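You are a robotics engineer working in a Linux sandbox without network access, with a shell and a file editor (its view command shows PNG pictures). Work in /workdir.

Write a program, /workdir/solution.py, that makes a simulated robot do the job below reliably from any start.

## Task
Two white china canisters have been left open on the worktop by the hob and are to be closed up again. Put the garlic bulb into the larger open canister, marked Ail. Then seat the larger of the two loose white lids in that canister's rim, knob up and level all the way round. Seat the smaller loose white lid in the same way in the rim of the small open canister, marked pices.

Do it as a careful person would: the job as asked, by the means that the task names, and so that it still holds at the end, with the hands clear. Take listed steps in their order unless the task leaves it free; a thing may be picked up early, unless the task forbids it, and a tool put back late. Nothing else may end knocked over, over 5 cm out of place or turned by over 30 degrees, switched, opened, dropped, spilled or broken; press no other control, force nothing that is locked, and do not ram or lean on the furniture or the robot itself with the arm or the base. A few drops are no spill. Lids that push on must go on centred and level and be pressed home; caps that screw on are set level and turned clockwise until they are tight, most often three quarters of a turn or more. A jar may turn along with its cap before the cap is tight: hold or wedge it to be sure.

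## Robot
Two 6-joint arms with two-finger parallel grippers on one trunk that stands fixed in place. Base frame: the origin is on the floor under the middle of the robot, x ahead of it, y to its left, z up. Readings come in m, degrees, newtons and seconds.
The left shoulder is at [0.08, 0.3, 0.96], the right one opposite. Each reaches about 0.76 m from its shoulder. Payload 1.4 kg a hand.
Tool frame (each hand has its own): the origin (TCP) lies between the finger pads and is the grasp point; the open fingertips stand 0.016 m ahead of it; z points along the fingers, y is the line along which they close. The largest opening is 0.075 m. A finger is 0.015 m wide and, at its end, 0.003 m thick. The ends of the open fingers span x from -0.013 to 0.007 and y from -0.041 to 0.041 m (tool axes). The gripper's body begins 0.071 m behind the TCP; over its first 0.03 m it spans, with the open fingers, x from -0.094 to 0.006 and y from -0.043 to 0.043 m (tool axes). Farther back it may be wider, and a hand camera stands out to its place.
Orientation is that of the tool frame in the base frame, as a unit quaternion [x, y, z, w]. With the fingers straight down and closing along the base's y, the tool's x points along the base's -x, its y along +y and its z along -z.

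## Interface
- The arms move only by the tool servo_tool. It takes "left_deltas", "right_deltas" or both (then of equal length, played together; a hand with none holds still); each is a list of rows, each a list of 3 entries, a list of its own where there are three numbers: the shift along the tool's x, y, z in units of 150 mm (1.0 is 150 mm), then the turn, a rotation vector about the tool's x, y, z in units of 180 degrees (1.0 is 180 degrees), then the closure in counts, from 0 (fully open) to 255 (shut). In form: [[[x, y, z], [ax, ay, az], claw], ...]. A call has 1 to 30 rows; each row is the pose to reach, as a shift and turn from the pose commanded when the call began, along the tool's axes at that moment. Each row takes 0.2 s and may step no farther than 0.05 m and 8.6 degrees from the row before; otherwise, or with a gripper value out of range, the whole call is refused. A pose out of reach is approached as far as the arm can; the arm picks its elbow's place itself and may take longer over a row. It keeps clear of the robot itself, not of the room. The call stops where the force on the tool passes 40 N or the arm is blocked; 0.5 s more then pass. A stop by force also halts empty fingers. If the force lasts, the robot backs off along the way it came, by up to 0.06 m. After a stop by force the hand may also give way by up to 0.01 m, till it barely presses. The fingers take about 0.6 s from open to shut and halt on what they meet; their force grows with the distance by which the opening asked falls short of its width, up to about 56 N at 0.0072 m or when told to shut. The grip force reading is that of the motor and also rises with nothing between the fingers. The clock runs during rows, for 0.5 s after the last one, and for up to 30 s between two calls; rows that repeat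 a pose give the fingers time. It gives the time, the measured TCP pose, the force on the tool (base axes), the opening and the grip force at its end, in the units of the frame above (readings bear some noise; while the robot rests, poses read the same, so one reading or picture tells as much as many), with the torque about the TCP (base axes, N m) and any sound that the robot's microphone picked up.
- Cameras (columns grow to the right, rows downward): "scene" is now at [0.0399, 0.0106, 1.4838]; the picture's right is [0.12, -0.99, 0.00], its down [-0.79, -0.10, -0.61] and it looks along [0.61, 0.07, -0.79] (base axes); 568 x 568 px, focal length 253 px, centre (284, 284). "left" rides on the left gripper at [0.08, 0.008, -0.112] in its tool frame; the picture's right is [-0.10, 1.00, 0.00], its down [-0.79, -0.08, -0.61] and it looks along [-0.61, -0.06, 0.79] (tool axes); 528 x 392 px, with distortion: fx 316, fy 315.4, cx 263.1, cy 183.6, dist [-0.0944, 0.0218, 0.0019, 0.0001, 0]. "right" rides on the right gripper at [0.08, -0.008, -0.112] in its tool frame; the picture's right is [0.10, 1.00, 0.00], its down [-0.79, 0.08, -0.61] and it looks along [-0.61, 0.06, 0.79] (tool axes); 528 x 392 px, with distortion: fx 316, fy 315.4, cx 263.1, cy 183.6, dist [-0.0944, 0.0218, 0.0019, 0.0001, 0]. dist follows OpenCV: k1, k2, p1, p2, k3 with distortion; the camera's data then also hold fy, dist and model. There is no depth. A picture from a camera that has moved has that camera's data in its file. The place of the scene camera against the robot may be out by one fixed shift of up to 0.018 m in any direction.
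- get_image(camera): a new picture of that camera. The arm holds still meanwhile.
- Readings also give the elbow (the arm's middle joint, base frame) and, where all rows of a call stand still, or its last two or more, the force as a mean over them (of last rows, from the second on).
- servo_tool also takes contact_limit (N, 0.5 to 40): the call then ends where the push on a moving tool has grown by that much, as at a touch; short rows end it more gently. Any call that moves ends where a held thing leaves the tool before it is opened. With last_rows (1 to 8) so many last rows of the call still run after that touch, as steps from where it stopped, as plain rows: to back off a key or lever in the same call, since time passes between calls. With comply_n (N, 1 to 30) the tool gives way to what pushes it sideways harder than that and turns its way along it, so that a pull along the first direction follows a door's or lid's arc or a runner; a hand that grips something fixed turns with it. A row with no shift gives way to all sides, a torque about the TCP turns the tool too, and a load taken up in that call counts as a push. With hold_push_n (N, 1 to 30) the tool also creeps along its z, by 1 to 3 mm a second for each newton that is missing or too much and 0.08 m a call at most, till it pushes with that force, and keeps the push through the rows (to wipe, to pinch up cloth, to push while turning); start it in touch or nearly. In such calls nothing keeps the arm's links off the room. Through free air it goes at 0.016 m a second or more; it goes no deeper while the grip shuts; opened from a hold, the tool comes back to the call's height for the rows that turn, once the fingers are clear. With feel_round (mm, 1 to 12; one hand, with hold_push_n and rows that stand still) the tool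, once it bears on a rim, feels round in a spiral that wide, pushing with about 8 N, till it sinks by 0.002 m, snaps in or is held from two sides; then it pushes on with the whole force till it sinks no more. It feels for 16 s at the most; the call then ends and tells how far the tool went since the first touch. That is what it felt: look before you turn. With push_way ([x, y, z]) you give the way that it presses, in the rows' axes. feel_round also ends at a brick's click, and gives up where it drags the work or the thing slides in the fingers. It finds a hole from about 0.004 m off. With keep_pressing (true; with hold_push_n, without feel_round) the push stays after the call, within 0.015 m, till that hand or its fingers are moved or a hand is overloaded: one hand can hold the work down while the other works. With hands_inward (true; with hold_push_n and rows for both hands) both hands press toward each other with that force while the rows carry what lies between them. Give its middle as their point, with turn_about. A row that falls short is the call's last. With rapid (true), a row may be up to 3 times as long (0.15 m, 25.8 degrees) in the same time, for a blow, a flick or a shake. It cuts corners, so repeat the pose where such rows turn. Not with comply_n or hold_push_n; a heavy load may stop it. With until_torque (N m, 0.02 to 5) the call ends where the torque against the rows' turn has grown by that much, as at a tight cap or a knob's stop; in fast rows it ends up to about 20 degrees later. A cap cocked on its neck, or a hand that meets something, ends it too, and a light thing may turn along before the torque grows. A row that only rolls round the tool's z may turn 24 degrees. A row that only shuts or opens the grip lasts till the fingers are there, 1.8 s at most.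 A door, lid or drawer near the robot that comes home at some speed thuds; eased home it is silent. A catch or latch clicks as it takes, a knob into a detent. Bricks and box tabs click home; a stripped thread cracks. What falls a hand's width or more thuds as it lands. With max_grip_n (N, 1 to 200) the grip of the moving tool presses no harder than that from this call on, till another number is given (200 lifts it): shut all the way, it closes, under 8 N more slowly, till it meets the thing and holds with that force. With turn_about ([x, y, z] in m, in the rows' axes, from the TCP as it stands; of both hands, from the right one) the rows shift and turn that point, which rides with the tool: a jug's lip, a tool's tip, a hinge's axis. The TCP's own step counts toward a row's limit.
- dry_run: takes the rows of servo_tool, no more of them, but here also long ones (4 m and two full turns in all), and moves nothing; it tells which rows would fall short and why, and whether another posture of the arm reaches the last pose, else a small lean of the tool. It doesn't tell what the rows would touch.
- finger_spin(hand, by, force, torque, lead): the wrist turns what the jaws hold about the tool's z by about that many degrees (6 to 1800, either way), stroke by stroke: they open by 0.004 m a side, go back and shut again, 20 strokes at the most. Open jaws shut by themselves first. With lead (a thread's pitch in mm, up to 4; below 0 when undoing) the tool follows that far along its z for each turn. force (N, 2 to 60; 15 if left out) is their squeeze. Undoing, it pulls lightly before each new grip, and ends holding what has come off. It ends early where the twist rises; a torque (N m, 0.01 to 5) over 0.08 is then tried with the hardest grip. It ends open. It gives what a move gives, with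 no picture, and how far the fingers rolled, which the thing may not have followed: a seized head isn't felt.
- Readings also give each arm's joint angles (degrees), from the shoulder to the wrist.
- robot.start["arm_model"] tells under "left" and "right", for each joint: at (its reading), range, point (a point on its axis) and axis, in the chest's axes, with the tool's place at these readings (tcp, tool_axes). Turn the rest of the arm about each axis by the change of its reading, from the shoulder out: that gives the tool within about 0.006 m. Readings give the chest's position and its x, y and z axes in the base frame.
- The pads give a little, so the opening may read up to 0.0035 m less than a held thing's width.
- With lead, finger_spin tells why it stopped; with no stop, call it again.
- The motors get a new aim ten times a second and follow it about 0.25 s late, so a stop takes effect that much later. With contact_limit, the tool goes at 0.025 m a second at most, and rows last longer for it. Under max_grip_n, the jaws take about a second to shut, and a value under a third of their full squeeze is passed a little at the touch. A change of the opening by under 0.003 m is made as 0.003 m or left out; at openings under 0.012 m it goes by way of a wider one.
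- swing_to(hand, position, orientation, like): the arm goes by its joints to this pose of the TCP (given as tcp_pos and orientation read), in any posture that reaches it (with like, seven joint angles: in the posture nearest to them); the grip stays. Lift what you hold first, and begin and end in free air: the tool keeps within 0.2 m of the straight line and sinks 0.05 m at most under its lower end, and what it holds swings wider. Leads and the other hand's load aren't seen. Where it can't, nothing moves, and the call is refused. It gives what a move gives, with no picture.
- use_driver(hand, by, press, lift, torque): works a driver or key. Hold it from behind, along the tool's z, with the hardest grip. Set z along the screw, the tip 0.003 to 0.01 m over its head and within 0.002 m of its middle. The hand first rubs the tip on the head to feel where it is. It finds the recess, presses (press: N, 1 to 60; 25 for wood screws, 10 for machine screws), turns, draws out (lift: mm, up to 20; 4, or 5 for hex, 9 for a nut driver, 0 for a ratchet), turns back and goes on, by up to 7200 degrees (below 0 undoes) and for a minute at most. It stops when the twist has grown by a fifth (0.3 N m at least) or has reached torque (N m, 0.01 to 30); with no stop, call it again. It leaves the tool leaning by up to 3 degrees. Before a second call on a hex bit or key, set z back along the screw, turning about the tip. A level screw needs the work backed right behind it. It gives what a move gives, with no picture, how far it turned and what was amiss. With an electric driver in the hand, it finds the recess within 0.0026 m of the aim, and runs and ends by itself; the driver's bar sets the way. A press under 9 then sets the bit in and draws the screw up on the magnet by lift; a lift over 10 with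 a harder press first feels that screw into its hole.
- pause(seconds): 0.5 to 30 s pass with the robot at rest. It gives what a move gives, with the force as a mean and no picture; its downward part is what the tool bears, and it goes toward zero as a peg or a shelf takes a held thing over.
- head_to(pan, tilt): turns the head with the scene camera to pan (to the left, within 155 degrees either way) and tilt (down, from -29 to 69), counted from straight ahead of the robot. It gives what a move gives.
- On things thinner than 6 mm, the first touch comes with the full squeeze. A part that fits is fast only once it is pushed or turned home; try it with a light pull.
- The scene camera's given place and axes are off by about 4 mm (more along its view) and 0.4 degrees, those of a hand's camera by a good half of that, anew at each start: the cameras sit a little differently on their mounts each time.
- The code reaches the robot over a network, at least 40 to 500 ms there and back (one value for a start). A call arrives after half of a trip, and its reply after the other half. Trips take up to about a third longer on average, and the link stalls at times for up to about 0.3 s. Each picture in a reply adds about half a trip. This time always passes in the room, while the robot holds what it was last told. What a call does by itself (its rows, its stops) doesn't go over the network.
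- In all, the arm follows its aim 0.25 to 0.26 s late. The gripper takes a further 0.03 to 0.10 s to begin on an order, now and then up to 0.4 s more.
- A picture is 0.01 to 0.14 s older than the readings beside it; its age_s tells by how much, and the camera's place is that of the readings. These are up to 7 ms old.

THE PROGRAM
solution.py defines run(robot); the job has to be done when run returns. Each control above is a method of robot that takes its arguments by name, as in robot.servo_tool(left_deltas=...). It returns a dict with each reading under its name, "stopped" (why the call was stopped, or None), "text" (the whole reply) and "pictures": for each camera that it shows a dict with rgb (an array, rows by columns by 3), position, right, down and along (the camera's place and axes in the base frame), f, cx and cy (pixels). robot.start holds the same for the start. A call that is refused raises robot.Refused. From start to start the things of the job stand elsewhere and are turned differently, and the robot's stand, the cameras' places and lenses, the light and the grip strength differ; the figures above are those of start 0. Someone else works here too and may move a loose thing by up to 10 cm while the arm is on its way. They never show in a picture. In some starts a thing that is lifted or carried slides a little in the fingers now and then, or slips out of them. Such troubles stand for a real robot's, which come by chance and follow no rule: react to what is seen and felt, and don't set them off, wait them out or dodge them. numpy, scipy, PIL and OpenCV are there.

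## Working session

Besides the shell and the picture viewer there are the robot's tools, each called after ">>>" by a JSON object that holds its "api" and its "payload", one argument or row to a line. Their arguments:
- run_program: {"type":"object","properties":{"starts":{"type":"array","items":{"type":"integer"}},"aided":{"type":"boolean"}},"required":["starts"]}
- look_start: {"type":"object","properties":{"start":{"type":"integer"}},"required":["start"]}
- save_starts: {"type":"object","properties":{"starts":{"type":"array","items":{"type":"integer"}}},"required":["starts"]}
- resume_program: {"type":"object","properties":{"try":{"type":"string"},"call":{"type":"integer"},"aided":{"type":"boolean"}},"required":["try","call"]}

Start 0 reads:
time: 0.0
left_tcp_pos: [0.3073, 0.3023, 0.8848]
left_orientation: [0.0, 1.0, 0.004, 0.004]
left_force: [1.2, 1.5, -0.1]
left_torque: [0.0, -0.03, 0.02]
left_opening: 0.0749
left_grip_force: 0.1
left_joint angles: [-0.2, 7.9, 0.0, 118.3, 53.4, 90.4, -0.2]
left_elbow: [0.1161, 0.3, 1.222]
right_tcp_pos: [0.3986, -0.3005, 0.8839]
right_orientation: [-0.001, 1.0, 0.004, 0.002]
right_force: [-0.1, -0.8, 0.4]
right_torque: [0.01, 0.0, 0.01]
right_opening: 0.0749
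right_grip_force: 0.0
right_joint angles: [-0.3, 26.9, 0.0, 93.2, 59.6, 89.5, -0.4]
right_elbow: [0.1991, -0.301, 1.196]
chest position: [0.0001, -0.0001, 0.96]
chest axes: [[1.0, 0.0, 0.0], [0.0, 1.0, 0.0], [0.0, 0.0, 1.0]]
head pan, tilt: [7.1, 52.4]
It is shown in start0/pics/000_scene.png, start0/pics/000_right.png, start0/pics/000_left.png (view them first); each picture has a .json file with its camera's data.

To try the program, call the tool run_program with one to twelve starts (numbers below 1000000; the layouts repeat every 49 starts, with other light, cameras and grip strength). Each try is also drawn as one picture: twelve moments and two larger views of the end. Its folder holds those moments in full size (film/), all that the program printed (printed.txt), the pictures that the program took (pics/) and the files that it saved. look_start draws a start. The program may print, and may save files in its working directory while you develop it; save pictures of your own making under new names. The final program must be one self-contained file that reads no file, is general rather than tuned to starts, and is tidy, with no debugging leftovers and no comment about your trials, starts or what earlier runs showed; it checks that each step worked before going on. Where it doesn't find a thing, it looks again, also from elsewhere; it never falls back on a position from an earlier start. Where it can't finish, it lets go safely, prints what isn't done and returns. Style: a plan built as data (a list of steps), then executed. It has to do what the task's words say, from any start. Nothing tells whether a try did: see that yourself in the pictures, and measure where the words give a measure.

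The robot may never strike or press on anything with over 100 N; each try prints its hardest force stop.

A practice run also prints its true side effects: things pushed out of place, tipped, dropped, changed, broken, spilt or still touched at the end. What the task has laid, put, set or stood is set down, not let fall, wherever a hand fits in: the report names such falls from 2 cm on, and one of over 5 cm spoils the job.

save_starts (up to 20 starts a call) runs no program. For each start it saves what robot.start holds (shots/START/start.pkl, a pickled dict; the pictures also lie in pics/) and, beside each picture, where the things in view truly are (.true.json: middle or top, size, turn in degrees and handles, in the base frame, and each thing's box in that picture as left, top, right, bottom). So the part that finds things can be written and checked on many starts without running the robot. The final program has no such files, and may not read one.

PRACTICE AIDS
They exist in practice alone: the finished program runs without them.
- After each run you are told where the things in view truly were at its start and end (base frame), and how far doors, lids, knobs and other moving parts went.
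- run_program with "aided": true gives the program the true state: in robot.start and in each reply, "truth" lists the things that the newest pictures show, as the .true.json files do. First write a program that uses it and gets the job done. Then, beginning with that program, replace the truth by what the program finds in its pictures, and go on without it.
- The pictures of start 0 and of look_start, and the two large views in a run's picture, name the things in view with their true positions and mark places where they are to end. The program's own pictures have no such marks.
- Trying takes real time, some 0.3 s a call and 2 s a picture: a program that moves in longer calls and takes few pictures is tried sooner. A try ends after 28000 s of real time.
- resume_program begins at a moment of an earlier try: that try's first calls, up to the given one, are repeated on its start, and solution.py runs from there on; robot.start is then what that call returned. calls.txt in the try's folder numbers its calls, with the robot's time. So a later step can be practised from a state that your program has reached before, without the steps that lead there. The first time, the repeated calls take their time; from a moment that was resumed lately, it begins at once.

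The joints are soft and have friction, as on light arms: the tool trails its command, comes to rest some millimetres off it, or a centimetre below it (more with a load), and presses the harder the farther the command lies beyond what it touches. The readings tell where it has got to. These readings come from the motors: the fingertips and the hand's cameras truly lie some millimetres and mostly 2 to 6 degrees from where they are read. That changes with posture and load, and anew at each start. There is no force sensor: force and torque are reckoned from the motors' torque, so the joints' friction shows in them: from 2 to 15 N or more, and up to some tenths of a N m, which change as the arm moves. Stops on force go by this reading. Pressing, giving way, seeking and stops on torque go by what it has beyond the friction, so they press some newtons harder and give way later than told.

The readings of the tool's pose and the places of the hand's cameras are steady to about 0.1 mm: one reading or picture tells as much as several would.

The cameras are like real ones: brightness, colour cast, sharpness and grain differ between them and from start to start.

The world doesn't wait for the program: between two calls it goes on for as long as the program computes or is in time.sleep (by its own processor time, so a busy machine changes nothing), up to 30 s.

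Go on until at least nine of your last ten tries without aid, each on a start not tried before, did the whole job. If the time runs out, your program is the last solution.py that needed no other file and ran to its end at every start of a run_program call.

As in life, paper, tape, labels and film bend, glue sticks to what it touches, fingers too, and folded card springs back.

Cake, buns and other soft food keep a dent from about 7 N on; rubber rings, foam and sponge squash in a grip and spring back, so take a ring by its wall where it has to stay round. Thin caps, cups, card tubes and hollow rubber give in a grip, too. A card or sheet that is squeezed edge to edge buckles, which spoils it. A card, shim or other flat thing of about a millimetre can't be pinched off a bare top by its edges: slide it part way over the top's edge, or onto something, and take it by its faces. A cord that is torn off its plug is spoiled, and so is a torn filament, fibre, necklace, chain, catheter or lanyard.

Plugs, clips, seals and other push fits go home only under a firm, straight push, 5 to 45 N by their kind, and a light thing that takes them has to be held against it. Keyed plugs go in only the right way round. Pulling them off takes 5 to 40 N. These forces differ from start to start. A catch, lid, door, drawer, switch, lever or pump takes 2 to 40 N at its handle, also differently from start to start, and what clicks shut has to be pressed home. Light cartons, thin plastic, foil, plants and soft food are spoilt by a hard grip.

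```bash
cd /workdir; ls -laR . | head -50; cat start0/pics/*.json; nproc; free -g; python3 -c "import numpy, scipy, cv2, PIL; print(numpy.__version__, scipy.__version__, cv2.__version__, PIL.__version__)"; python3 --version
```

```text
.:
total 16
drwxr-xr-x  4 agent agent 4096 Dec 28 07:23 .
drwxr-xr-x 22 root  root  4096 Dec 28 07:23 ..
drwxr-xr-x  2 agent agent 4096 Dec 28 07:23 pics
drwxr-xr-x  3 agent agent 4096 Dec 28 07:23 start0

./pics:
total 8
drwxr-xr-x 2 agent agent 4096 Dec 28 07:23 .
drwxr-xr-x 4 agent agent 4096 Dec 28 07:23 ..

./start0:
total 12
drwxr-xr-x 3 agent agent 4096 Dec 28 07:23 .
drwxr-xr-x 4 agent agent 4096 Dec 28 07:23 ..
drwxr-xr-x 2 agent agent 4096 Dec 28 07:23 pics

./start0/pics:
total 1032
drwxr-xr-x 2 agent agent   4096 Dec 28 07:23 .
drwxr-xr-x 3 agent agent   4096 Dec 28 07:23 ..
-rw-r--r-- 1 agent agent    275 Jan  1  1970 000_left.json
-rw-r--r-- 1 agent agent 249215 Jan  1  1970 000_left.png
-rw-r--r-- 1 agent agent    277 Jan  1  1970 000_right.json
-rw-r--r-- 1 agent agent 270314 Jan  1  1970 000_right.png
-rw-r--r-- 1 agent agent    197 Jan  1  1970 000_scene.json
-rw-r--r-- 1 agent agent 515207 Jan  1  1970 000_scene.png
{"position": [0.227, 0.3099, 0.9954], "right": [0.0968, 0.9953, 0.006], "down": [0.7818, -0.0798, 0.6184], "along": [0.6159, -0.0552, -0.7859], "f": 316.0, "cx": 263.1, "cy": 183.6, "fy": 315.4, "dist": [-0.0944, 0.0218, 0.0019, 0.0001, 0], "model": "radial", "age_s": 0.103}{"position": [0.3176, -0.3091, 0.9952], "right": [-0.0982, 0.9951, 0.0061], "down": [0.7829, 0.0736, 0.6178], "along": [0.6144, 0.0654, -0.7864], "f": 316.0, "cx": 263.1, "cy": 183.6, "fy": 315.4, "dist": [-0.0944, 0.0218, 0.0019, 0.0001, 0], "model": "radial", "age_s": 0.101}{"position": [0.0399, 0.0106, 1.4838], "right": [0.1228, -0.9924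, 0.0], "down": [-0.7858, -0.0972, -0.6108], "along": [0.6062, 0.075, -0.7918], "f": 252.8, "cx": 284.0, "cy": 284.0, "age_s": 0.102}2
               total        used        free      shared  buff/cache   available
Mem:               3           0           3           0           0           3
Swap:              0           0           0
2.3.5 1.16.1 4.12.0 12.3.0
Python 3.13.15
```

View /workdir/start0/pics/000_scene.png

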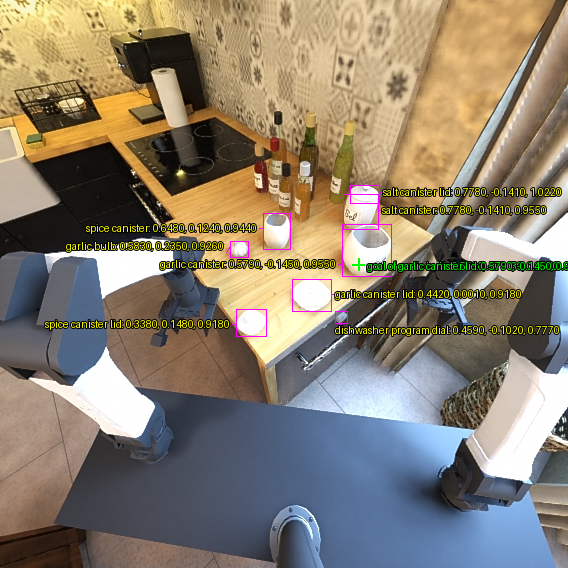

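View /workdir/start0/pics/000_right.png

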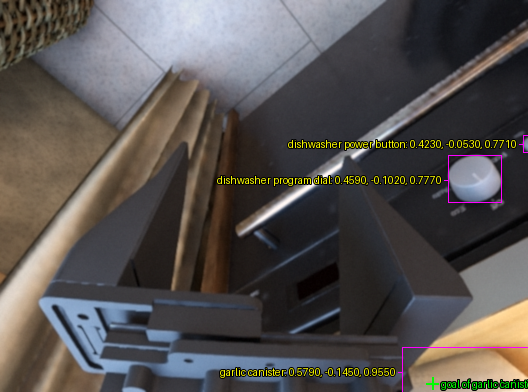

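View /workdir/start0/pics/000_left.png

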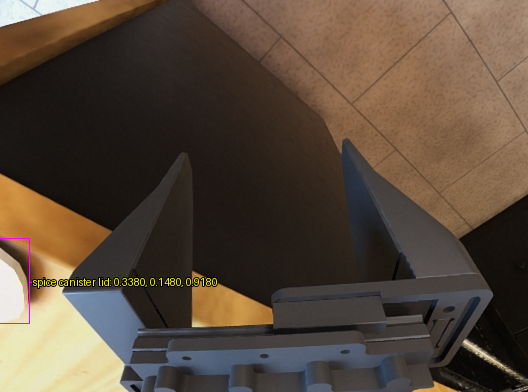

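>>> {"api": "save_starts", "payload": {
  "starts": [0,1,2,3,4,5,6,7,8,9,10,11,12,13,14,15,16,17,18,19]
}}

```text
shots/0: start.pkl, pics/000_scene.true.json, pics/000_right.true.json, pics/000_left.true.json
shots/1: start.pkl, pics/000_scene.true.json, pics/000_right.true.json, pics/000_left.true.json
shots/2: start.pkl, pics/000_scene.true.json, pics/000_right.true.json, pics/000_left.true.json
shots/3: start.pkl, pics/000_scene.true.json, pics/000_right.true.json, pics/000_left.true.json
shots/4: start.pkl, pics/000_scene.true.json, pics/000_right.true.json, pics/000_left.true.json
shots/5: start.pkl, pics/000_scene.true.json, pics/000_right.true.json, pics/000_left.true.json
shots/6: start.pkl, pics/000_scene.true.json, pics/000_right.true.json, pics/000_left.true.json
shots/7: start.pkl, pics/000_scene.true.json, pics/000_right.true.json, pics/000_left.true.json
shots/8: start.pkl, pics/000_scene.true.json, pics/000_right.true.json, pics/000_left.true.json
shots/9: start.pkl, pics/000_scene.true.json, pics/000_right.true.json, pics/000_left.true.json
shots/10: start.pkl, pics/000_scene.true.json, pics/000_right.true.json, pics/000_left.true.json
shots/11: start.pkl, pics/000_scene.true.json, pics/000_right.true.json, pics/000_left.true.json
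shots/12: start.pkl, pics/000_scene.true.json, pics/000_right.true.json, pics/000_left.true.json
shots/13: start.pkl, pics/000_scene.true.json, pics/000_right.true.json, pics/000_left.true.json
shots/14: start.pkl, pics/000_scene.true.json, pics/000_right.true.json, pics/000_left.true.json
shots/15: start.pkl, pics/000_scene.true.json, pics/000_right.true.json, pics/000_left.true.json
shots/16: start.pkl, pics/000_scene.true.json, pics/000_right.true.json, pics/000_left.true.json
shots/17: start.pkl, pics/000_scene.true.json, pics/000_right.true.json, pics/000_left.true.json
shots/18: start.pkl, pics/000_scene.true.json, pics/000_right.true.json, pics/000_left.true.json
shots/19: start.pkl, pics/000_scene.true.json, pics/000_right.true.json, pics/000_left.true.json
```

```bash
cd /workdir; ls shots/0/pics; cat shots/0/pics/000_scene.true.json; python3 -c "
import pickle
d=pickle.load(open('shots/0/start.pkl','rb'))
for k,v in d.items():
    if k=='pictures':
        for c,p in v.items(): print(c,{a:(b if a!='rgb' else b.shape) for a,b in p.items()})
    else: print(k,repr(v))
"
```

```text
000_left.json
000_left.png
000_left.true.json
000_right.json
000_right.png
000_right.true.json
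000_scene.json
000_scene.png
000_scene.true.json
{"time_s": 0.0, "things": [{"name": "garlic bulb", "centre": [0.583, 0.235, 0.926], "size": [0.056, 0.056, 0.051], "yaw": -77.0, "tilt": 0, "foot_top_z": [0.9, 0.951], "box": [230, 241, 248, 257]}, {"name": "garlic canister", "centre": [0.579, -0.145, 0.955], "size": [0.11, 0.11, 0.11], "yaw": -61.0, "tilt": 0, "foot_top_z": [0.9, 1.01], "box": [342, 224, 391, 276]}, {"name": "garlic canister lid", "centre": [0.442, 0.001, 0.918], "size": [0.097, 0.092, 0.037], "yaw": -134.0, "tilt": 0, "foot_top_z": [0.9, 0.937], "box": [292, 279, 331, 311]}, {"name": "spice canister lid", "centre": [0.338, 0.148, 0.918], "size": [0.067, 0.064, 0.037], "yaw": 153.0, "tilt": 0, "foot_top_z": [0.9, 0.937], "box": [236, 309, 266, 336]}, {"name": "spice canister", "centre": [0.648, 0.124, 0.944], "size": [0.076, 0.076, 0.088], "yaw": 166.0, "tilt": 0, "foot_top_z": [0.9, 0.988], "box": [263, 213, 290, 249]}, {"name": "dishwasher program dial", "centre": [0.459, -0.102, 0.777], "handles": [[0.458, -0.104, 0.777]], "moves": "turns", "axis": [0.71, 0.71, 0.0], "pivot": [0.467, -0.094, 0.777], "now": 0.0, "shut_open": [0.0, 240.0], "box": [335, 311, 347, 323]}, {"name": "dishwasher power button", "centre": [0.423, -0.053, 0.771], "handles": [[0.422, -0.054, 0.771]], "moves": "slides", "axis": [0.71, 0.71, 0.0], "now": -0.0, "shut_open": [0.0, 0.002]}, {"name": "salt canister", "centre": [0.778, -0.141, 0.955], "size": [0.1, 0.1, 0.11], "yaw": -135.0, "tilt": 0, "foot_top_z": [0.9, 1.01], "box": [343, 194, 378, 229]}, {"name": "salt canister lid", "centre": [0.778, -0.141, 1.022], "size": [0.088, 0.084, 0.037], "yaw": -135.0, "tilt": 0, "foot_top_z": [1.004, 1.041], "box": [350, 185, 379, 203]}]}stopped None
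text 'time: 0.0\nleft_tcp_pos: [0.3073, 0.3023, 0.8848]\nleft_orientation: [0.0, 1.0, 0.004, 0.004]\nleft_force: [1.2, 1.5, -0.1]\nleft_torque: [0.0, -0.03, 0.02]\nleft_opening: 0.0749\nleft_grip_force: 0.1\nleft_joint angles: [-0.2, 7.9, 0.0, 118.3, 53.4, 90.4, -0.2]\nleft_elbow: [0.1161, 0.3, 1.222]\nright_tcp_pos: [0.3986, -0.3005, 0.8839]\nright_orientation: [-0.001, 1.0, 0.004, 0.002]\nright_force: [-0.1, -0.8, 0.4]\nright_torque: [0.01, 0.0, 0.01]\nright_opening: 0.0749\nright_grip_force: 0.0\nright_joint angles: [-0.3, 26.9, 0.0, 93.2, 59.6, 89.5, -0.4]\nright_elbow: [0.1991, -0.301, 1.196]\nchest position: [0.0001, -0.0001, 0.96]\nchest axes: [[1.0, 0.0, 0.0], [0.0, 1.0, 0.0], [0.0, 0.0, 1.0]]\nhead pan, tilt: [7.1, 52.4]'
time 0.0
left_tcp_pos [0.3073, 0.3023, 0.8848]
left_orientation [0.0, 1.0, 0.004, 0.004]
left_force [1.2, 1.5, -0.1]
left_torque [0.0, -0.03, 0.02]
left_opening 0.0749
left_grip_force 0.1
left_joint angles [-0.2, 7.9, 0.0, 118.3, 53.4, 90.4, -0.2]
left_elbow [0.1161, 0.3, 1.222]
right_tcp_pos [0.3986, -0.3005, 0.8839]
right_orientation [-0.001, 1.0, 0.004, 0.002]
right_force [-0.1, -0.8, 0.4]
right_torque [0.01, 0.0, 0.01]
right_opening 0.0749
right_grip_force 0.0
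right_joint angles [-0.3, 26.9, 0.0, 93.2, 59.6, 89.5, -0.4]
right_elbow [0.1991, -0.301, 1.196]
chest position [0.0001, -0.0001, 0.96]
chest axes [[1.0, 0.0, 0.0], [0.0, 1.0, 0.0], [0.0, 0.0, 1.0]]
head pan, tilt [7.1, 52.4]
scene {'position': array([0.0399, 0.0106, 1.4838]), 'right': array([ 0.1228, -0.9924,  0.    ]), 'down': array([-0.7858, -0.0972, -0.6108]), 'along': array([ 0.6062,  0.075 , -0.7918]), 'f': 252.8, 'cx': 284.0, 'cy': 284.0, 'age_s': 0.102, 'rgb': (568, 568, 3)}
right {'position': array([ 0.3176, -0.3091,  0.9952]), 'right': array([-0.0982,  0.9951,  0.0061]), 'down': array([0.7829, 0.0736, 0.6178]), 'along': array([ 0.6144,  0.0654, -0.7864]), 'f': 316.0, 'cx': 263.1, 'cy': 183.6, 'fy': 315.4, 'dist': array([-0.0944,  0.0218,  0.0019,  0.0001,  0.    ]), 'model': 'radial', 'age_s': 0.101, 'rgb': (392, 528, 3)}
left {'position': array([0.227 , 0.3099, 0.9954]), 'right': array([0.0968, 0.9953, 0.006 ]), 'down': array([ 0.7818, -0.0798,  0.6184]), 'along': array([ 0.6159, -0.0552, -0.7859]), 'f': 316.0, 'cx': 263.1, 'cy': 183.6, 'fy': 315.4, 'dist': array([-0.0944,  0.0218,  0.0019,  0.0001,  0.    ]), 'model': 'radial', 'age_s': 0.103, 'rgb': (392, 528, 3)}
arm_model {'left': {'at': [-0.24, 7.88, 0.0, 118.31, 53.37, 90.45, -0.2], 'range': [[-148.0, 173.0], [-88.0, 118.0], [0.0, 0.0], [2.0, 175.0], [-88.0, 88.0], [2.0, 178.0], [-118.0, 118.0]], 'point': [[0.06, 0.3, -0.0409], [0.08, 0.3001, 0.0], [0.08, 0.3001, 0.0], [0.1162, 0.3002, 0.2615], [0.3494, 0.3012, 0.1653], [0.3894, 0.3014, 0.0916], [0.3502, 0.3015, 0.056]], 'axis': [[0.0, 0.0, -1.0], [-0.0042, 1.0, 0.0], [0.0, 0.0, 0.0], [-0.0042, 1.0, 0.0], [-0.0042, 1.0, 0.0], [1.0, 0.0042, 0.0076], [-0.0076, -0.0079, 0.9999]], 'slides': [False, False, False, False, False, False, False], 'tcp': [0.3072, 0.3025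, -0.0753], 'tool_axes': [[-1.0, -0.0007, -0.0076], [-0.0007, 1.0, 0.0079], [0.0076, 0.0079, -0.9999]]}, 'right': {'at': [-0.3, 26.86, 0.0, 93.24, 59.58, 89.47, -0.36], 'range': [[-148.0, 173.0], [-88.0, 118.0], [0.0, 0.0], [2.0, 175.0], [-88.0, 88.0], [2.0, 178.0], [-118.0, 118.0]], 'point': [[0.06, -0.3, -0.0409], [0.08, -0.3001, 0.0], [0.08, -0.3001, 0.0], [0.1993, -0.3007, 0.2355], [0.4413, -0.302, 0.1646], [0.4813, -0.3022, 0.0908], [0.442, -0.3017, 0.0553]], 'axis': [[0.0, 0.0, 1.0], [0.0052, 1.0, 0.0], [0.0, 0.0, 0.0], [0.0052, 1.0, 0.0], [0.0052, 1.0, 0.0], [-1.0, 0.0052, -0.0057], [0.0058, 0.0093, -0.9999]], 'slides': [False, False, False, False, False, False, False], 'tcp': [0.3987, -0.3005, -0.076], 'tool_axes': [[-1.0, -0.001, -0.0058], [-0.001, 1.0, 0.0093], [0.0058, 0.0093, -0.9999]]}}
```

>>> {"api": "save_starts", "payload": {
  "starts": [20,21,22,23,24,25,26,27,28,29,30,31,32,33,34,35,36,37,38,39]
}}

```text
shots/20: start.pkl, pics/000_scene.true.json, pics/000_right.true.json, pics/000_left.true.json
shots/21: start.pkl, pics/000_scene.true.json, pics/000_right.true.json, pics/000_left.true.json
shots/22: start.pkl, pics/000_scene.true.json, pics/000_right.true.json, pics/000_left.true.json
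shots/23: start.pkl, pics/000_scene.true.json, pics/000_right.true.json, pics/000_left.true.json
shots/24: start.pkl, pics/000_scene.true.json, pics/000_right.true.json, pics/000_left.true.json
shots/25: start.pkl, pics/000_scene.true.json, pics/000_right.true.json, pics/000_left.true.json
shots/26: start.pkl, pics/000_scene.true.json, pics/000_right.true.json, pics/000_left.true.json
shots/27: start.pkl, pics/000_scene.true.json, pics/000_right.true.json, pics/000_left.true.json
shots/28: start.pkl, pics/000_scene.true.json, pics/000_right.true.json, pics/000_left.true.json
shots/29: start.pkl, pics/000_scene.true.json, pics/000_right.true.json, pics/000_left.true.json
shots/30: start.pkl, pics/000_scene.true.json, pics/000_right.true.json, pics/000_left.true.json
shots/31: start.pkl, pics/000_scene.true.json, pics/000_right.true.json, pics/000_left.true.json
shots/32: start.pkl, pics/000_scene.true.json, pics/000_right.true.json, pics/000_left.true.json
shots/33: start.pkl, pics/000_scene.true.json, pics/000_right.true.json, pics/000_left.true.json
shots/34: start.pkl, pics/000_scene.true.json, pics/000_right.true.json, pics/000_left.true.json
shots/35: start.pkl, pics/000_scene.true.json, pics/000_right.true.json, pics/000_left.true.json
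shots/36: start.pkl, pics/000_scene.true.json, pics/000_right.true.json, pics/000_left.true.json
shots/37: start.pkl, pics/000_scene.true.json, pics/000_right.true.json, pics/000_left.true.json
shots/38: start.pkl, pics/000_scene.true.json, pics/000_right.true.json, pics/000_left.true.json
shots/39: start.pkl, pics/000_scene.true.json, pics/000_right.true.json, pics/000_left.true.json
```

>>> {"api": "save_starts", "payload": {
  "starts": [40,41,42,43,44,45,46,47,48]
}}

```text
shots/40: start.pkl, pics/000_scene.true.json, pics/000_right.true.json, pics/000_left.true.json
shots/41: start.pkl, pics/000_scene.true.json, pics/000_right.true.json, pics/000_left.true.json
shots/42: start.pkl, pics/000_scene.true.json, pics/000_right.true.json, pics/000_left.true.json
shots/43: start.pkl, pics/000_scene.true.json, pics/000_right.true.json, pics/000_left.true.json
shots/44: start.pkl, pics/000_scene.true.json, pics/000_right.true.json, pics/000_left.true.json
shots/45: start.pkl, pics/000_scene.true.json, pics/000_right.true.json, pics/000_left.true.json
shots/46: start.pkl, pics/000_scene.true.json, pics/000_right.true.json, pics/000_left.true.json
shots/47: start.pkl, pics/000_scene.true.json, pics/000_right.true.json, pics/000_left.true.json
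shots/48: start.pkl, pics/000_scene.true.json, pics/000_right.true.json, pics/000_left.true.json
```

```bash
cd /workdir; cat > /tmp/tab.py <<'E'
import json,pickle,numpy as np
for s in range(49):
    t=json.load(open(f'shots/{s}/pics/000_scene.true.json'))['things']
    d=pickle.load(open(f'shots/{s}/start.pkl','rb'))
    T={x['name']:x for x in t}
    out=f'{s:2d} '
    for n in ['garlic bulb','garlic canister','garlic canister lid','spice canister','spice canister lid','salt canister']:
        if n in T: out+=f"{n[:1]}{n.split()[-1][:1]} {T[n]['centre'][0]:.3f},{T[n]['centre'][1]:+.3f} | "
        else: out+='  MISSING | '
    out+=str(d['head pan, tilt'])+str(d['left_tcp_pos'])+str(d['right_tcp_pos'])
    print(out)
import collections
S=collections.defaultdict(set)
for s in range(49):
    for x in json.load(open(f'shots/{s}/pics/000_scene.true.json'))['things']:
        S[x['name']].add((tuple(x.get('size',[])),tuple(x.get('foot_top_z',[])),x.get('tilt')))
for k,v in S.items(): print(k,v)
E
python3 /tmp/tab.py
python3 -c "
from PIL import Image
for k in range(4):
    W=Image.new('RGB',(4*450,3*400))
    for i in range(12):
        s=k*12+i
        im=Image.open(f'shots/{s}/pics/000_scene.png').crop((130,110,430,376)).resize((450,400),Image.LANCZOS)
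        W.paste(im,((i%4)*450,(i//4)*400))
    W.save(f'/tmp/m{k}.png')
"
```

```text
 0 gb 0.583,+0.235 | gc 0.579,-0.145 | gl 0.442,+0.001 | sc 0.648,+0.124 | sl 0.338,+0.148 | sc 0.778,-0.141 | [7.1, 52.4][0.3073, 0.3023, 0.8848][0.3986, -0.3005, 0.8839]
 1 gb 0.676,+0.372 | gc 0.696,-0.003 | gl 0.552,-0.069 | sc 0.556,+0.221 | sl 0.334,+0.114 |   MISSING | [17.3, 47.3][0.3785, 0.4093, 0.8856][0.3979, -0.2973, 0.8845]
 2 gb 0.630,+0.288 | gc 0.523,-0.097 | gl 0.434,+0.024 | sc 0.520,+0.136 | sl 0.352,+0.124 | sc 0.747,-0.069 | [9.2, 58.9][0.3028, 0.3004, 0.8913][0.3979, -0.2974, 0.8845]
 3 gb 0.572,+0.384 | gc 0.627,-0.016 | gl 0.515,+0.126 | sc 0.616,+0.237 | sl 0.479,+0.323 |   MISSING | [15.8, 35.2][0.3747, 0.407, 0.8924][0.3969, -0.3015, 0.8843]
 4 gb 0.646,+0.266 | gc 0.646,-0.103 | gl 0.497,+0.001 | sc 0.636,+0.081 | sl 0.472,+0.271 |   MISSING | [11.3, 44.3][0.3068, 0.3007, 0.8848][0.3977, -0.2998, 0.8842]
 5 gb 0.675,+0.147 | gc 0.780,-0.252 | gl 0.573,-0.053 | sc 0.679,+0.004 | sl 0.510,+0.128 |   MISSING | [-4.3, 48.0][0.3937, 0.2976, 0.8894][0.3969, -0.3003, 0.8842]
 6 gb 0.636,+0.270 | gc 0.663,-0.188 | gl 0.605,-0.022 | sc 0.685,+0.067 | sl 0.473,+0.009 |   MISSING | [0.5, 41.1][0.3927, 0.3, 0.8904][0.3955, -0.2988, 0.8844]
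 7 gb 0.487,+0.168 | gc 0.654,-0.117 | gl 0.505,-0.038 | sc 0.706,+0.084 | sl 0.392,+0.093 | sc 0.794,-0.196 | [11.6, 57.3][0.3974, 0.3, 0.8849][0.3973, -0.3008, 0.8842]
 8 gb 0.768,+0.202 | gc 0.655,-0.186 | gl 0.547,-0.086 | sc 0.735,+0.016 | sl 0.612,+0.077 |   MISSING | [-5.3, 36.0][0.3976, 0.3035, 0.8861][0.3978, -0.3005, 0.8846]
 9 gb 0.501,+0.144 | gc 0.632,-0.209 | gl 0.571,-0.049 | sc 0.636,+0.057 | sl 0.368,+0.124 | sc 0.759,-0.161 | [-8.5, 51.8][0.3045, 0.2999, 0.8849][0.3978, -0.3027, 0.8846]
10 gb 0.677,+0.211 | gc 0.658,-0.100 | gl 0.518,-0.048 | sc 0.610,+0.091 | sl 0.453,+0.022 | sc 0.822,-0.168 | [0.9, 47.9][0.393, 0.3029, 0.8928][0.3967, -0.3002, 0.8842]
11 gb 0.596,+0.334 | gc 0.697,+0.049 | gl 0.494,+0.078 | sc 0.621,+0.218 | sl 0.510,+0.272 |   MISSING | [11.2, 42.4][0.378, 0.4097, 0.8862][0.3983, -0.3027, 0.8846]
12 gb 0.511,+0.344 | gc 0.564,-0.001 | gl 0.442,+0.093 | sc 0.565,+0.238 | sl 0.350,+0.163 |   MISSING | [8.0, 55.1][0.3792, 0.4096, 0.8853][0.3967, -0.3006, 0.8844]
13 gb 0.638,+0.313 | gc 0.643,-0.152 | gl 0.507,-0.039 | sc 0.626,+0.109 | sl 0.496,+0.156 | sc 0.814,-0.176 | [7.3, 40.7][0.3953, 0.2998, 0.8957][0.3984, -0.3027, 0.8845]
14 gb 0.678,+0.231 | gc 0.580,-0.119 | gl 0.461,+0.027 | sc 0.679,+0.068 | sl 0.536,+0.146 |   MISSING | [-2.9, 46.1][0.398, 0.3015, 0.8857][0.3982, -0.2986, 0.8845]
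15 gb 0.669,+0.086 | gc 0.505,-0.148 | gl 0.539,+0.007 | sc 0.648,-0.024 | sl 0.410,+0.143 | sc 0.580,-0.315 | [1.9, 49.1][0.3978, 0.2992, 0.8856][0.2932, -0.376, 0.8846]
16 gb 0.485,+0.228 | gc 0.638,-0.191 | gl 0.501,-0.062 | sc 0.600,+0.046 | sl 0.519,+0.140 |   MISSING | [2.2, 51.8][0.3087, 0.3008, 0.885][0.398, -0.2986, 0.8842]
17 gb 0.592,+0.245 | gc 0.675,-0.139 | gl 0.502,-0.076 | sc 0.673,+0.091 | sl 0.542,+0.119 |   MISSING | [0.9, 41.3][0.306, 0.2996, 0.8851][0.398, -0.3009, 0.8844]
18 gb 0.490,+0.228 | gc 0.574,-0.027 | gl 0.445,+0.049 | sc 0.602,+0.148 | sl 0.383,+0.140 | sc 0.750,-0.071 | [11.6, 53.1][0.3065, 0.3022, 0.8853][0.3978, -0.303, 0.8844]
19 gb 0.730,+0.190 | gc 0.752,-0.131 | gl 0.512,-0.100 | sc 0.682,-0.008 | sl 0.556,+0.045 |   MISSING | [-4.7, 45.5][0.3979, 0.2976, 0.8847][0.3983, -0.2997, 0.8833]
20 gb 0.692,+0.318 | gc 0.695,+0.021 | gl 0.477,-0.003 | sc 0.609,+0.156 | sl 0.444,+0.112 |   MISSING | [5.9, 47.7][0.3976, 0.2978, 0.8854][0.399, -0.3002, 0.8845]
21 gb 0.718,+0.258 | gc 0.677,-0.006 | gl 0.489,+0.019 | sc 0.602,+0.098 | sl 0.461,+0.170 |   MISSING | [12.4, 49.7][0.3978, 0.3004, 0.8853][0.3977, -0.3001, 0.8845]
22 gb 0.658,+0.402 | gc 0.588,-0.172 | gl 0.461,-0.013 | sc 0.595,+0.146 | sl 0.364,+0.110 |   MISSING | [5.9, 51.9][0.3058, 0.298, 0.8856][0.3978, -0.3001, 0.8845]
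23 gb 0.646,+0.330 | gc 0.670,-0.101 | gl 0.588,+0.033 | sc 0.662,+0.160 | sl 0.435,+0.101 |   MISSING | [14.1, 51.2][0.306, 0.3025, 0.8849][0.3989, -0.3033, 0.8846]
24 gb 0.710,+0.288 | gc 0.720,-0.076 | gl 0.495,+0.034 | sc 0.738,+0.095 | sl 0.555,+0.169 |   MISSING | [11.8, 43.6][0.3978, 0.3009, 0.8854][0.3977, -0.3014, 0.8844]
25 gb 0.514,+0.299 | gc 0.641,-0.050 | gl 0.482,+0.027 | sc 0.682,+0.180 | sl 0.423,+0.202 | sc 0.797,-0.122 | [3.3, 49.0][0.3058, 0.3024, 0.885][0.3965, -0.3018, 0.8841]
26 gb 0.542,+0.315 | gc 0.528,-0.122 | gl 0.448,-0.009 | sc 0.619,+0.046 | sl 0.391,+0.186 | sc 0.770,-0.091 | [9.3, 44.8][0.3054, 0.3017, 0.885][0.3974, -0.3004, 0.8843]
27 gb 0.758,+0.106 | gc 0.605,-0.164 | gl 0.524,+0.105 | sc 0.734,-0.027 | sl 0.538,+0.209 | sc 0.673,-0.300 | [-1.1, 47.5][0.3953, 0.2977, 0.887][0.3963, -0.2996, 0.8841]
28 gb 0.663,+0.380 | gc 0.651,-0.150 | gl 0.547,+0.090 | sc 0.695,+0.066 | sl 0.430,+0.173 |   MISSING | [13.8, 51.8][0.3078, 0.3001, 0.8846][0.3966, -0.3007, 0.884]
29 gb 0.574,+0.259 | gc 0.648,-0.146 | gl 0.472,-0.054 | sc 0.669,+0.119 | sl 0.480,+0.145 |   MISSING | [9.1, 49.0][0.3074, 0.2998, 0.8849][0.3939, -0.3025, 0.8844]
30 gb 0.552,+0.269 | gc 0.621,-0.154 | gl 0.533,-0.038 | sc 0.585,+0.099 | sl 0.467,+0.047 |   MISSING | [-4.8, 56.0][0.3064, 0.3022, 0.8846][0.3962, -0.3004, 0.8846]
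31 gb 0.706,+0.400 | gc 0.725,-0.136 | gl 0.504,-0.040 | sc 0.694,+0.141 | sl 0.530,+0.194 |   MISSING | [8.5, 54.2][0.3064, 0.2995, 0.8854][0.3988, -0.3014, 0.8846]
32 gb 0.733,+0.178 | gc 0.634,-0.177 | gl 0.536,-0.064 | sc 0.682,-0.005 | sl 0.377,+0.110 | sc 0.819,-0.171 | [2.7, 51.3][0.3935, 0.3021, 0.8903][0.3971, -0.303, 0.884]
33 gb 0.583,+0.119 | gc 0.541,-0.153 | gl 0.521,+0.002 | sc 0.647,+0.024 | sl 0.381,+0.110 | sc 0.580,-0.318 | [-5.5, 44.5][0.3975, 0.3013, 0.8846][0.2931, -0.3769, 0.8841]
34 gb 0.758,+0.056 | gc 0.600,-0.193 | gl 0.475,-0.003 | sc 0.625,-0.007 | sl 0.387,+0.156 | sc 0.629,-0.350 | [-1.5, 51.8][0.3982, 0.3011, 0.8858][0.2946, -0.3756, 0.8843]
35 gb 0.609,+0.344 | gc 0.595,-0.059 | gl 0.499,+0.093 | sc 0.653,+0.180 | sl 0.424,+0.224 | sc 0.748,-0.100 | [9.3, 43.7][0.3794, 0.4099, 0.8854][0.3977, -0.2977, 0.8843]
36 gb 0.730,+0.291 | gc 0.655,-0.177 | gl 0.566,-0.037 | sc 0.677,+0.119 | sl 0.428,+0.025 |   MISSING | [6.3, 44.8][0.3982, 0.3004, 0.8849][0.3969, -0.2994, 0.8842]
37 gb 0.670,+0.286 | gc 0.573,-0.136 | gl 0.460,-0.027 | sc 0.545,+0.094 | sl 0.397,+0.119 | sc 0.776,-0.144 | [2.0, 57.6][0.3061, 0.3004, 0.8847][0.3976, -0.2974, 0.8842]
38 gb 0.486,+0.289 | gc 0.556,-0.083 | gl 0.443,+0.018 | sc 0.586,+0.163 | sl 0.372,+0.089 | sc 0.747,-0.102 | [6.7, 59.1][0.3785, 0.4084, 0.8853][0.396, -0.3003, 0.8842]
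39 gb 0.738,+0.221 | gc 0.745,-0.042 | gl 0.521,-0.049 | sc 0.705,+0.110 | sl 0.560,+0.124 |   MISSING | [11.4, 50.5][0.3973, 0.3004, 0.8856][0.3988, -0.3006, 0.8843]
40 gb 0.711,+0.145 | gc 0.490,-0.288 | gl 0.477,-0.044 | sc 0.620,-0.129 | sl 0.601,+0.162 | sc 0.634,-0.350 | [-7.3, 45.5][0.3959, 0.3018, 0.8876][0.2929, -0.3781, 0.8847]
41 gb 0.589,+0.310 | gc 0.617,-0.089 | gl 0.460,+0.106 | sc 0.633,+0.192 | sl 0.419,+0.210 |   MISSING | [11.7, 40.0][0.3803, 0.4096, 0.8862][0.3972, -0.3024, 0.8843]
42 gb 0.603,+0.320 | gc 0.730,-0.064 | gl 0.435,+0.030 | sc 0.626,+0.096 | sl 0.527,+0.158 |   MISSING | [12.1, 49.7][0.3958, 0.3009, 0.8856][0.3972, -0.3023, 0.8843]
43 gb 0.501,+0.216 | gc 0.591,-0.150 | gl 0.488,+0.027 | sc 0.677,+0.112 | sl 0.419,+0.129 | sc 0.771,-0.148 | [6.8, 46.2][0.305, 0.3004, 0.887][0.3982, -0.2978, 0.8844]
44 gb 0.583,+0.250 | gc 0.686,-0.141 | gl 0.513,+0.068 | sc 0.686,+0.170 | sl 0.333,+0.129 |   MISSING | [9.4, 53.0][0.38, 0.4093, 0.8858][0.3975, -0.2991, 0.8844]
45 gb 0.543,+0.318 | gc 0.536,-0.143 | gl 0.470,-0.025 | sc 0.635,+0.139 | sl 0.427,+0.095 | sc 0.748,-0.171 | [6.1, 52.8][0.3072, 0.3007, 0.8844][0.396, -0.3008, 0.8845]
46 gb 0.789,+0.084 | gc 0.577,-0.189 | gl 0.536,-0.014 | sc 0.711,-0.021 | sl 0.672,+0.217 | sc 0.730,-0.327 | [3.1, 48.2][0.3973, 0.2976, 0.8853][0.3975, -0.3007, 0.8842]
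47 gb 0.530,+0.313 | gc 0.588,-0.107 | gl 0.457,-0.023 | sc 0.648,+0.144 | sl 0.319,+0.114 | sc 0.756,-0.163 | [5.4, 53.7][0.3055, 0.2996, 0.8853][0.3982, -0.2996, 0.8844]
48 gb 0.566,+0.250 | gc 0.672,-0.083 | gl 0.487,-0.029 | sc 0.628,+0.088 | sl 0.443,+0.095 | sc 0.819,-0.171 | [9.5, 47.3][0.3985, 0.3006, 0.8849][0.3965, -0.2999, 0.8843]
garlic bulb {((0.056, 0.056, 0.051), (0.9, 0.951), 0)}
garlic canister {((0.11, 0.11, 0.11), (0.9, 1.01), 0)}
garlic canister lid {((0.097, 0.092, 0.037), (0.9, 0.937), 0)}
spice canister lid {((0.067, 0.064, 0.037), (0.9, 0.937), 0)}
spice canister {((0.076, 0.076, 0.088), (0.9, 0.988), 0)}
dishwasher program dial {((), (), None)}
dishwasher power button {((), (), None)}
salt canister {((0.1, 0.1, 0.11), (0.9, 1.01), 0)}
salt canister lid {((0.088, 0.084, 0.037), (1.004, 1.041), 0)}
dishwasher start button {((), (), None)}
bottle of apple juice {((0.052, 0.052, 0.2), (0.9, 1.1), 0)}
bottle of walnut oil {((0.052, 0.052, 0.17), (0.9, 1.07), 0)}
bottle of white wine {((0.064, 0.064, 0.27), (0.9, 1.17), 0)}
```

View /tmp/m0.png

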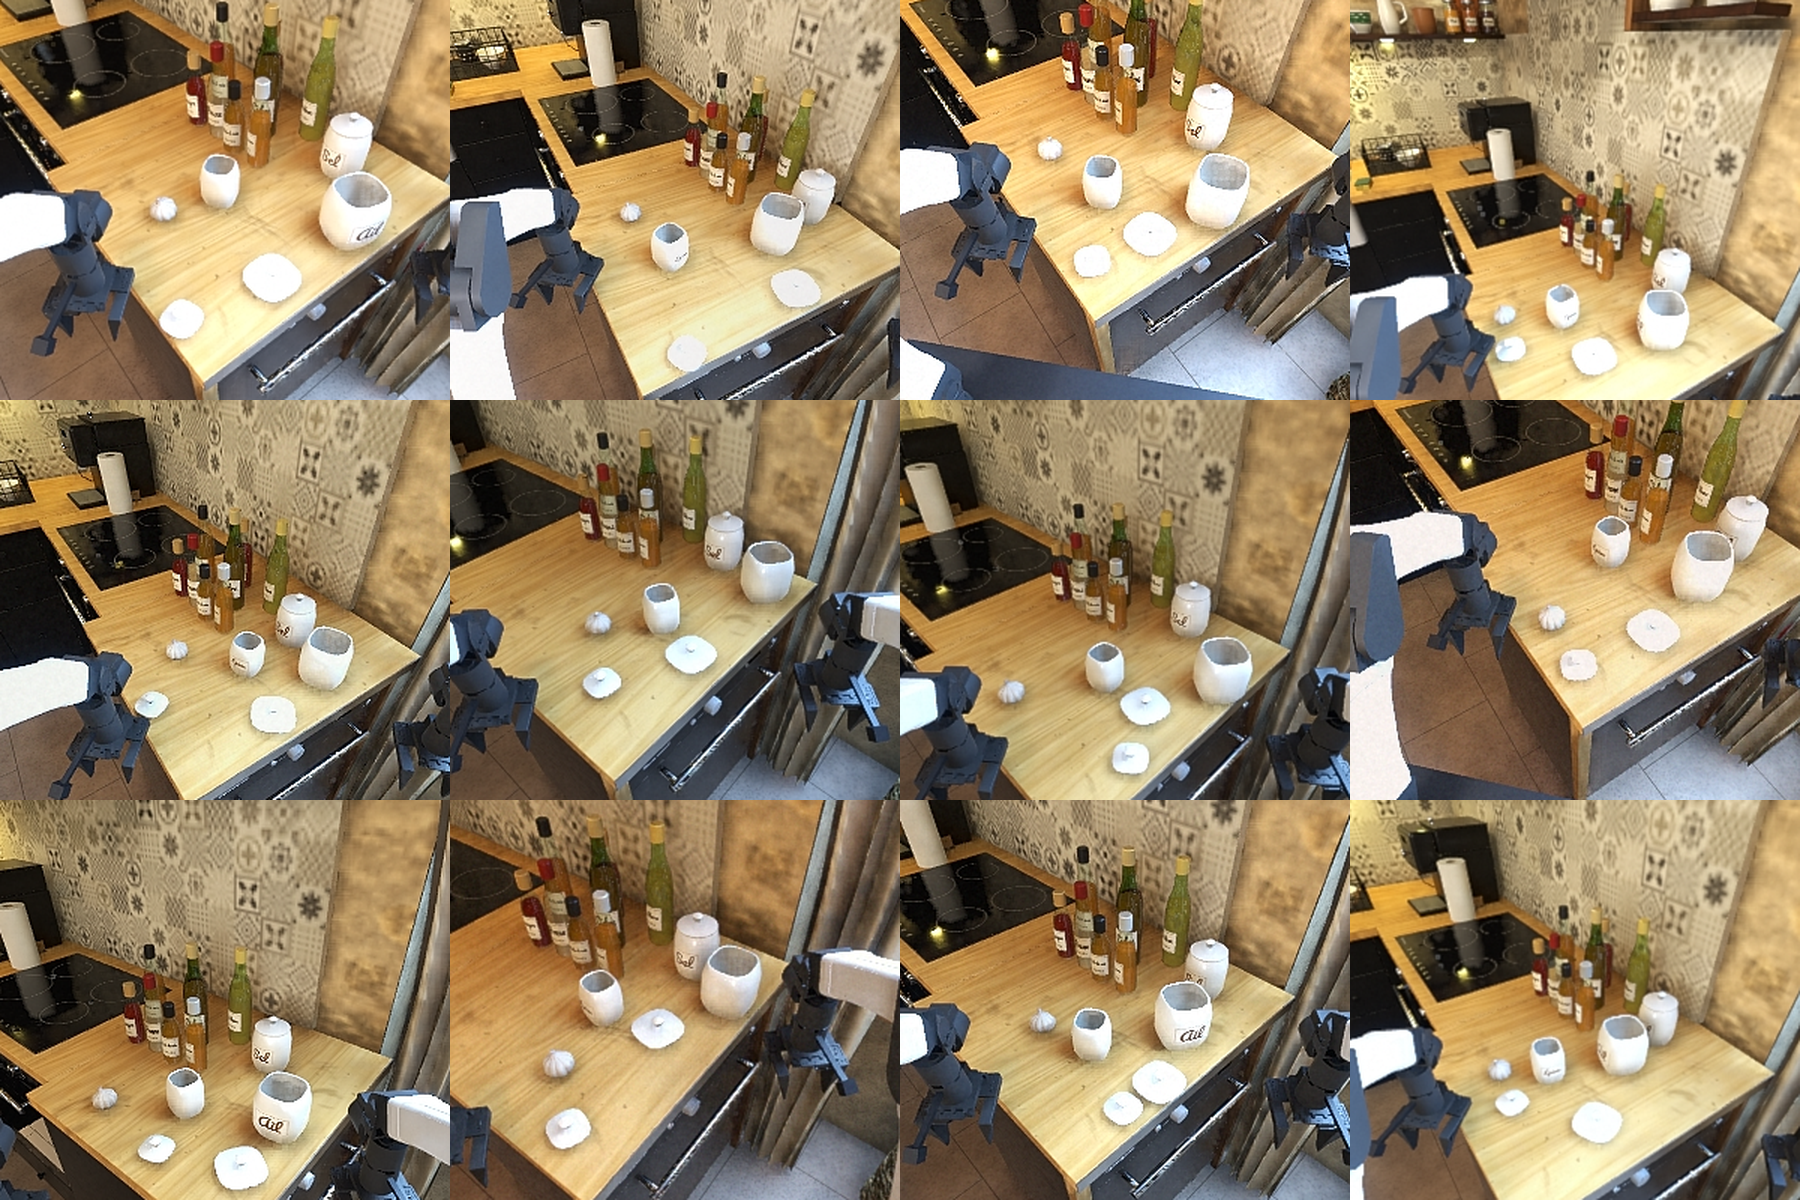

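```bash
cd /workdir; python3 -c "
from PIL import Image
import json
names=['garlic bulb','garlic canister','garlic canister lid','spice canister','spice canister lid']
W=Image.new('RGB',(5*320,4*320))
for r,s in enumerate([5,9,10,2]):
    T={x['name']:x for x in json.load(open(f'shots/{s}/pics/000_scene.true.json'))['things']}
    im=Image.open(f'shots/{s}/pics/000_scene.png')
    for c,n in enumerate(names):
        b=T[n]['box'];cx=(b[0]+b[2])//2;cy=(b[1]+b[3])//2
        W.paste(im.crop((cx-32,cy-32,cx+32,cy+32)).resize((320,320),Image.BICUBIC),(c*320,r*320))
        print(s,n,T[n]['yaw'],T[n]['centre'])
W.save('/tmp/z.png')
"
```

```text
5 garlic bulb -4.0 [0.675, 0.147, 0.926]
5 garlic canister 12.0 [0.78, -0.252, 0.955]
5 garlic canister lid -140.0 [0.573, -0.053, 0.918]
5 spice canister 108.0 [0.679, 0.004, 0.944]
5 spice canister lid 40.0 [0.51, 0.128, 0.918]
9 garlic bulb -162.0 [0.501, 0.144, 0.926]
9 garlic canister 140.0 [0.632, -0.209, 0.955]
9 garlic canister lid -148.0 [0.571, -0.049, 0.918]
9 spice canister -147.0 [0.636, 0.057, 0.944]
9 spice canister lid 116.0 [0.368, 0.124, 0.918]
10 garlic bulb 172.0 [0.677, 0.211, 0.926]
10 garlic canister -72.0 [0.658, -0.1, 0.955]
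10 garlic canister lid -45.0 [0.518, -0.048, 0.918]
10 spice canister 168.0 [0.61, 0.091, 0.944]
10 spice canister lid 47.0 [0.453, 0.022, 0.918]
2 garlic bulb 53.0 [0.63, 0.288, 0.926]
2 garlic canister 78.0 [0.523, -0.097, 0.955]
2 garlic canister lid 56.0 [0.434, 0.024, 0.918]
2 spice canister 179.0 [0.52, 0.136, 0.944]
2 spice canister lid 113.0 [0.352, 0.124, 0.918]
```

View /tmp/z.png

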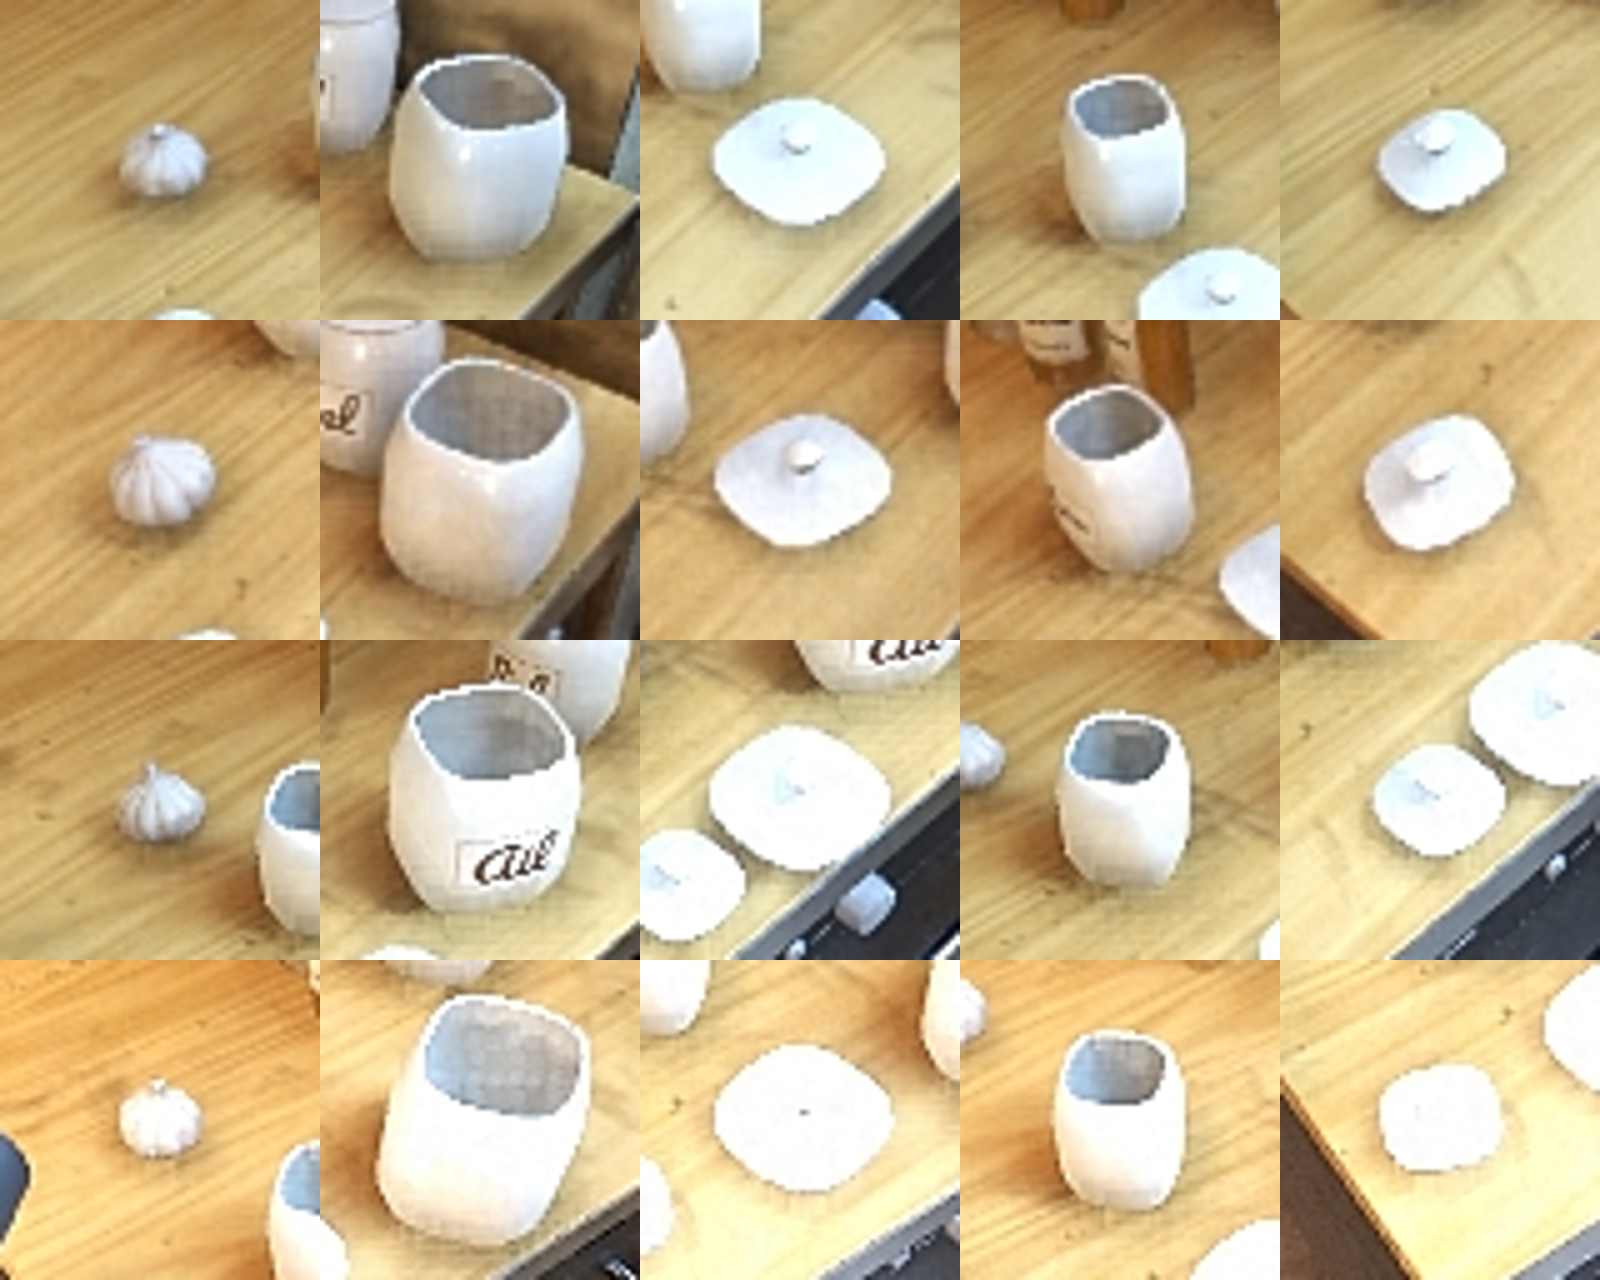

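>>> {"api": "look_start", "payload": {
  "start": 40
}}

```text
time: 0.0
left_tcp_pos: [0.3959, 0.3018, 0.8876]
left_orientation: [0.0, 1.0, -0.001, -0.003]
left_force: [-0.3, 0.4, -0.2]
left_torque: [-0.03, 0.0, 0.01]
left_opening: 0.0749
left_grip_force: 0.2
left_joint angles: [-0.3, 26.6, 0.0, 92.9, 60.8, 89.9, -0.3]
left_elbow: [0.198, 0.3009, 1.1961]
right_tcp_pos: [0.2929, -0.3781, 0.8847]
right_orientation: [0.001, 1.0, -0.005, 0.001]
right_force: [-0.1, 0.8, 0.0]
right_torque: [-0.01, 0.01, -0.02]
right_opening: 0.0749
right_grip_force: 0.1
right_joint angles: [-15.5, 7.3, 0.0, 119.0, 53.3, 90.5, -15.4]
right_elbow: [0.1121, -0.314, 1.2221]
chest position: [-0.0, 0.0001, 0.96]
chest axes: [[1.0, 0.0, 0.0], [0.0, 1.0, 0.0], [0.0, 0.0, 1.0]]
head pan, tilt: [-7.3, 45.5]
pictures: runs/004_start40/pics/000_scene.png, runs/004_start40/pics/000_right.png, runs/004_start40/pics/000_left.png
```

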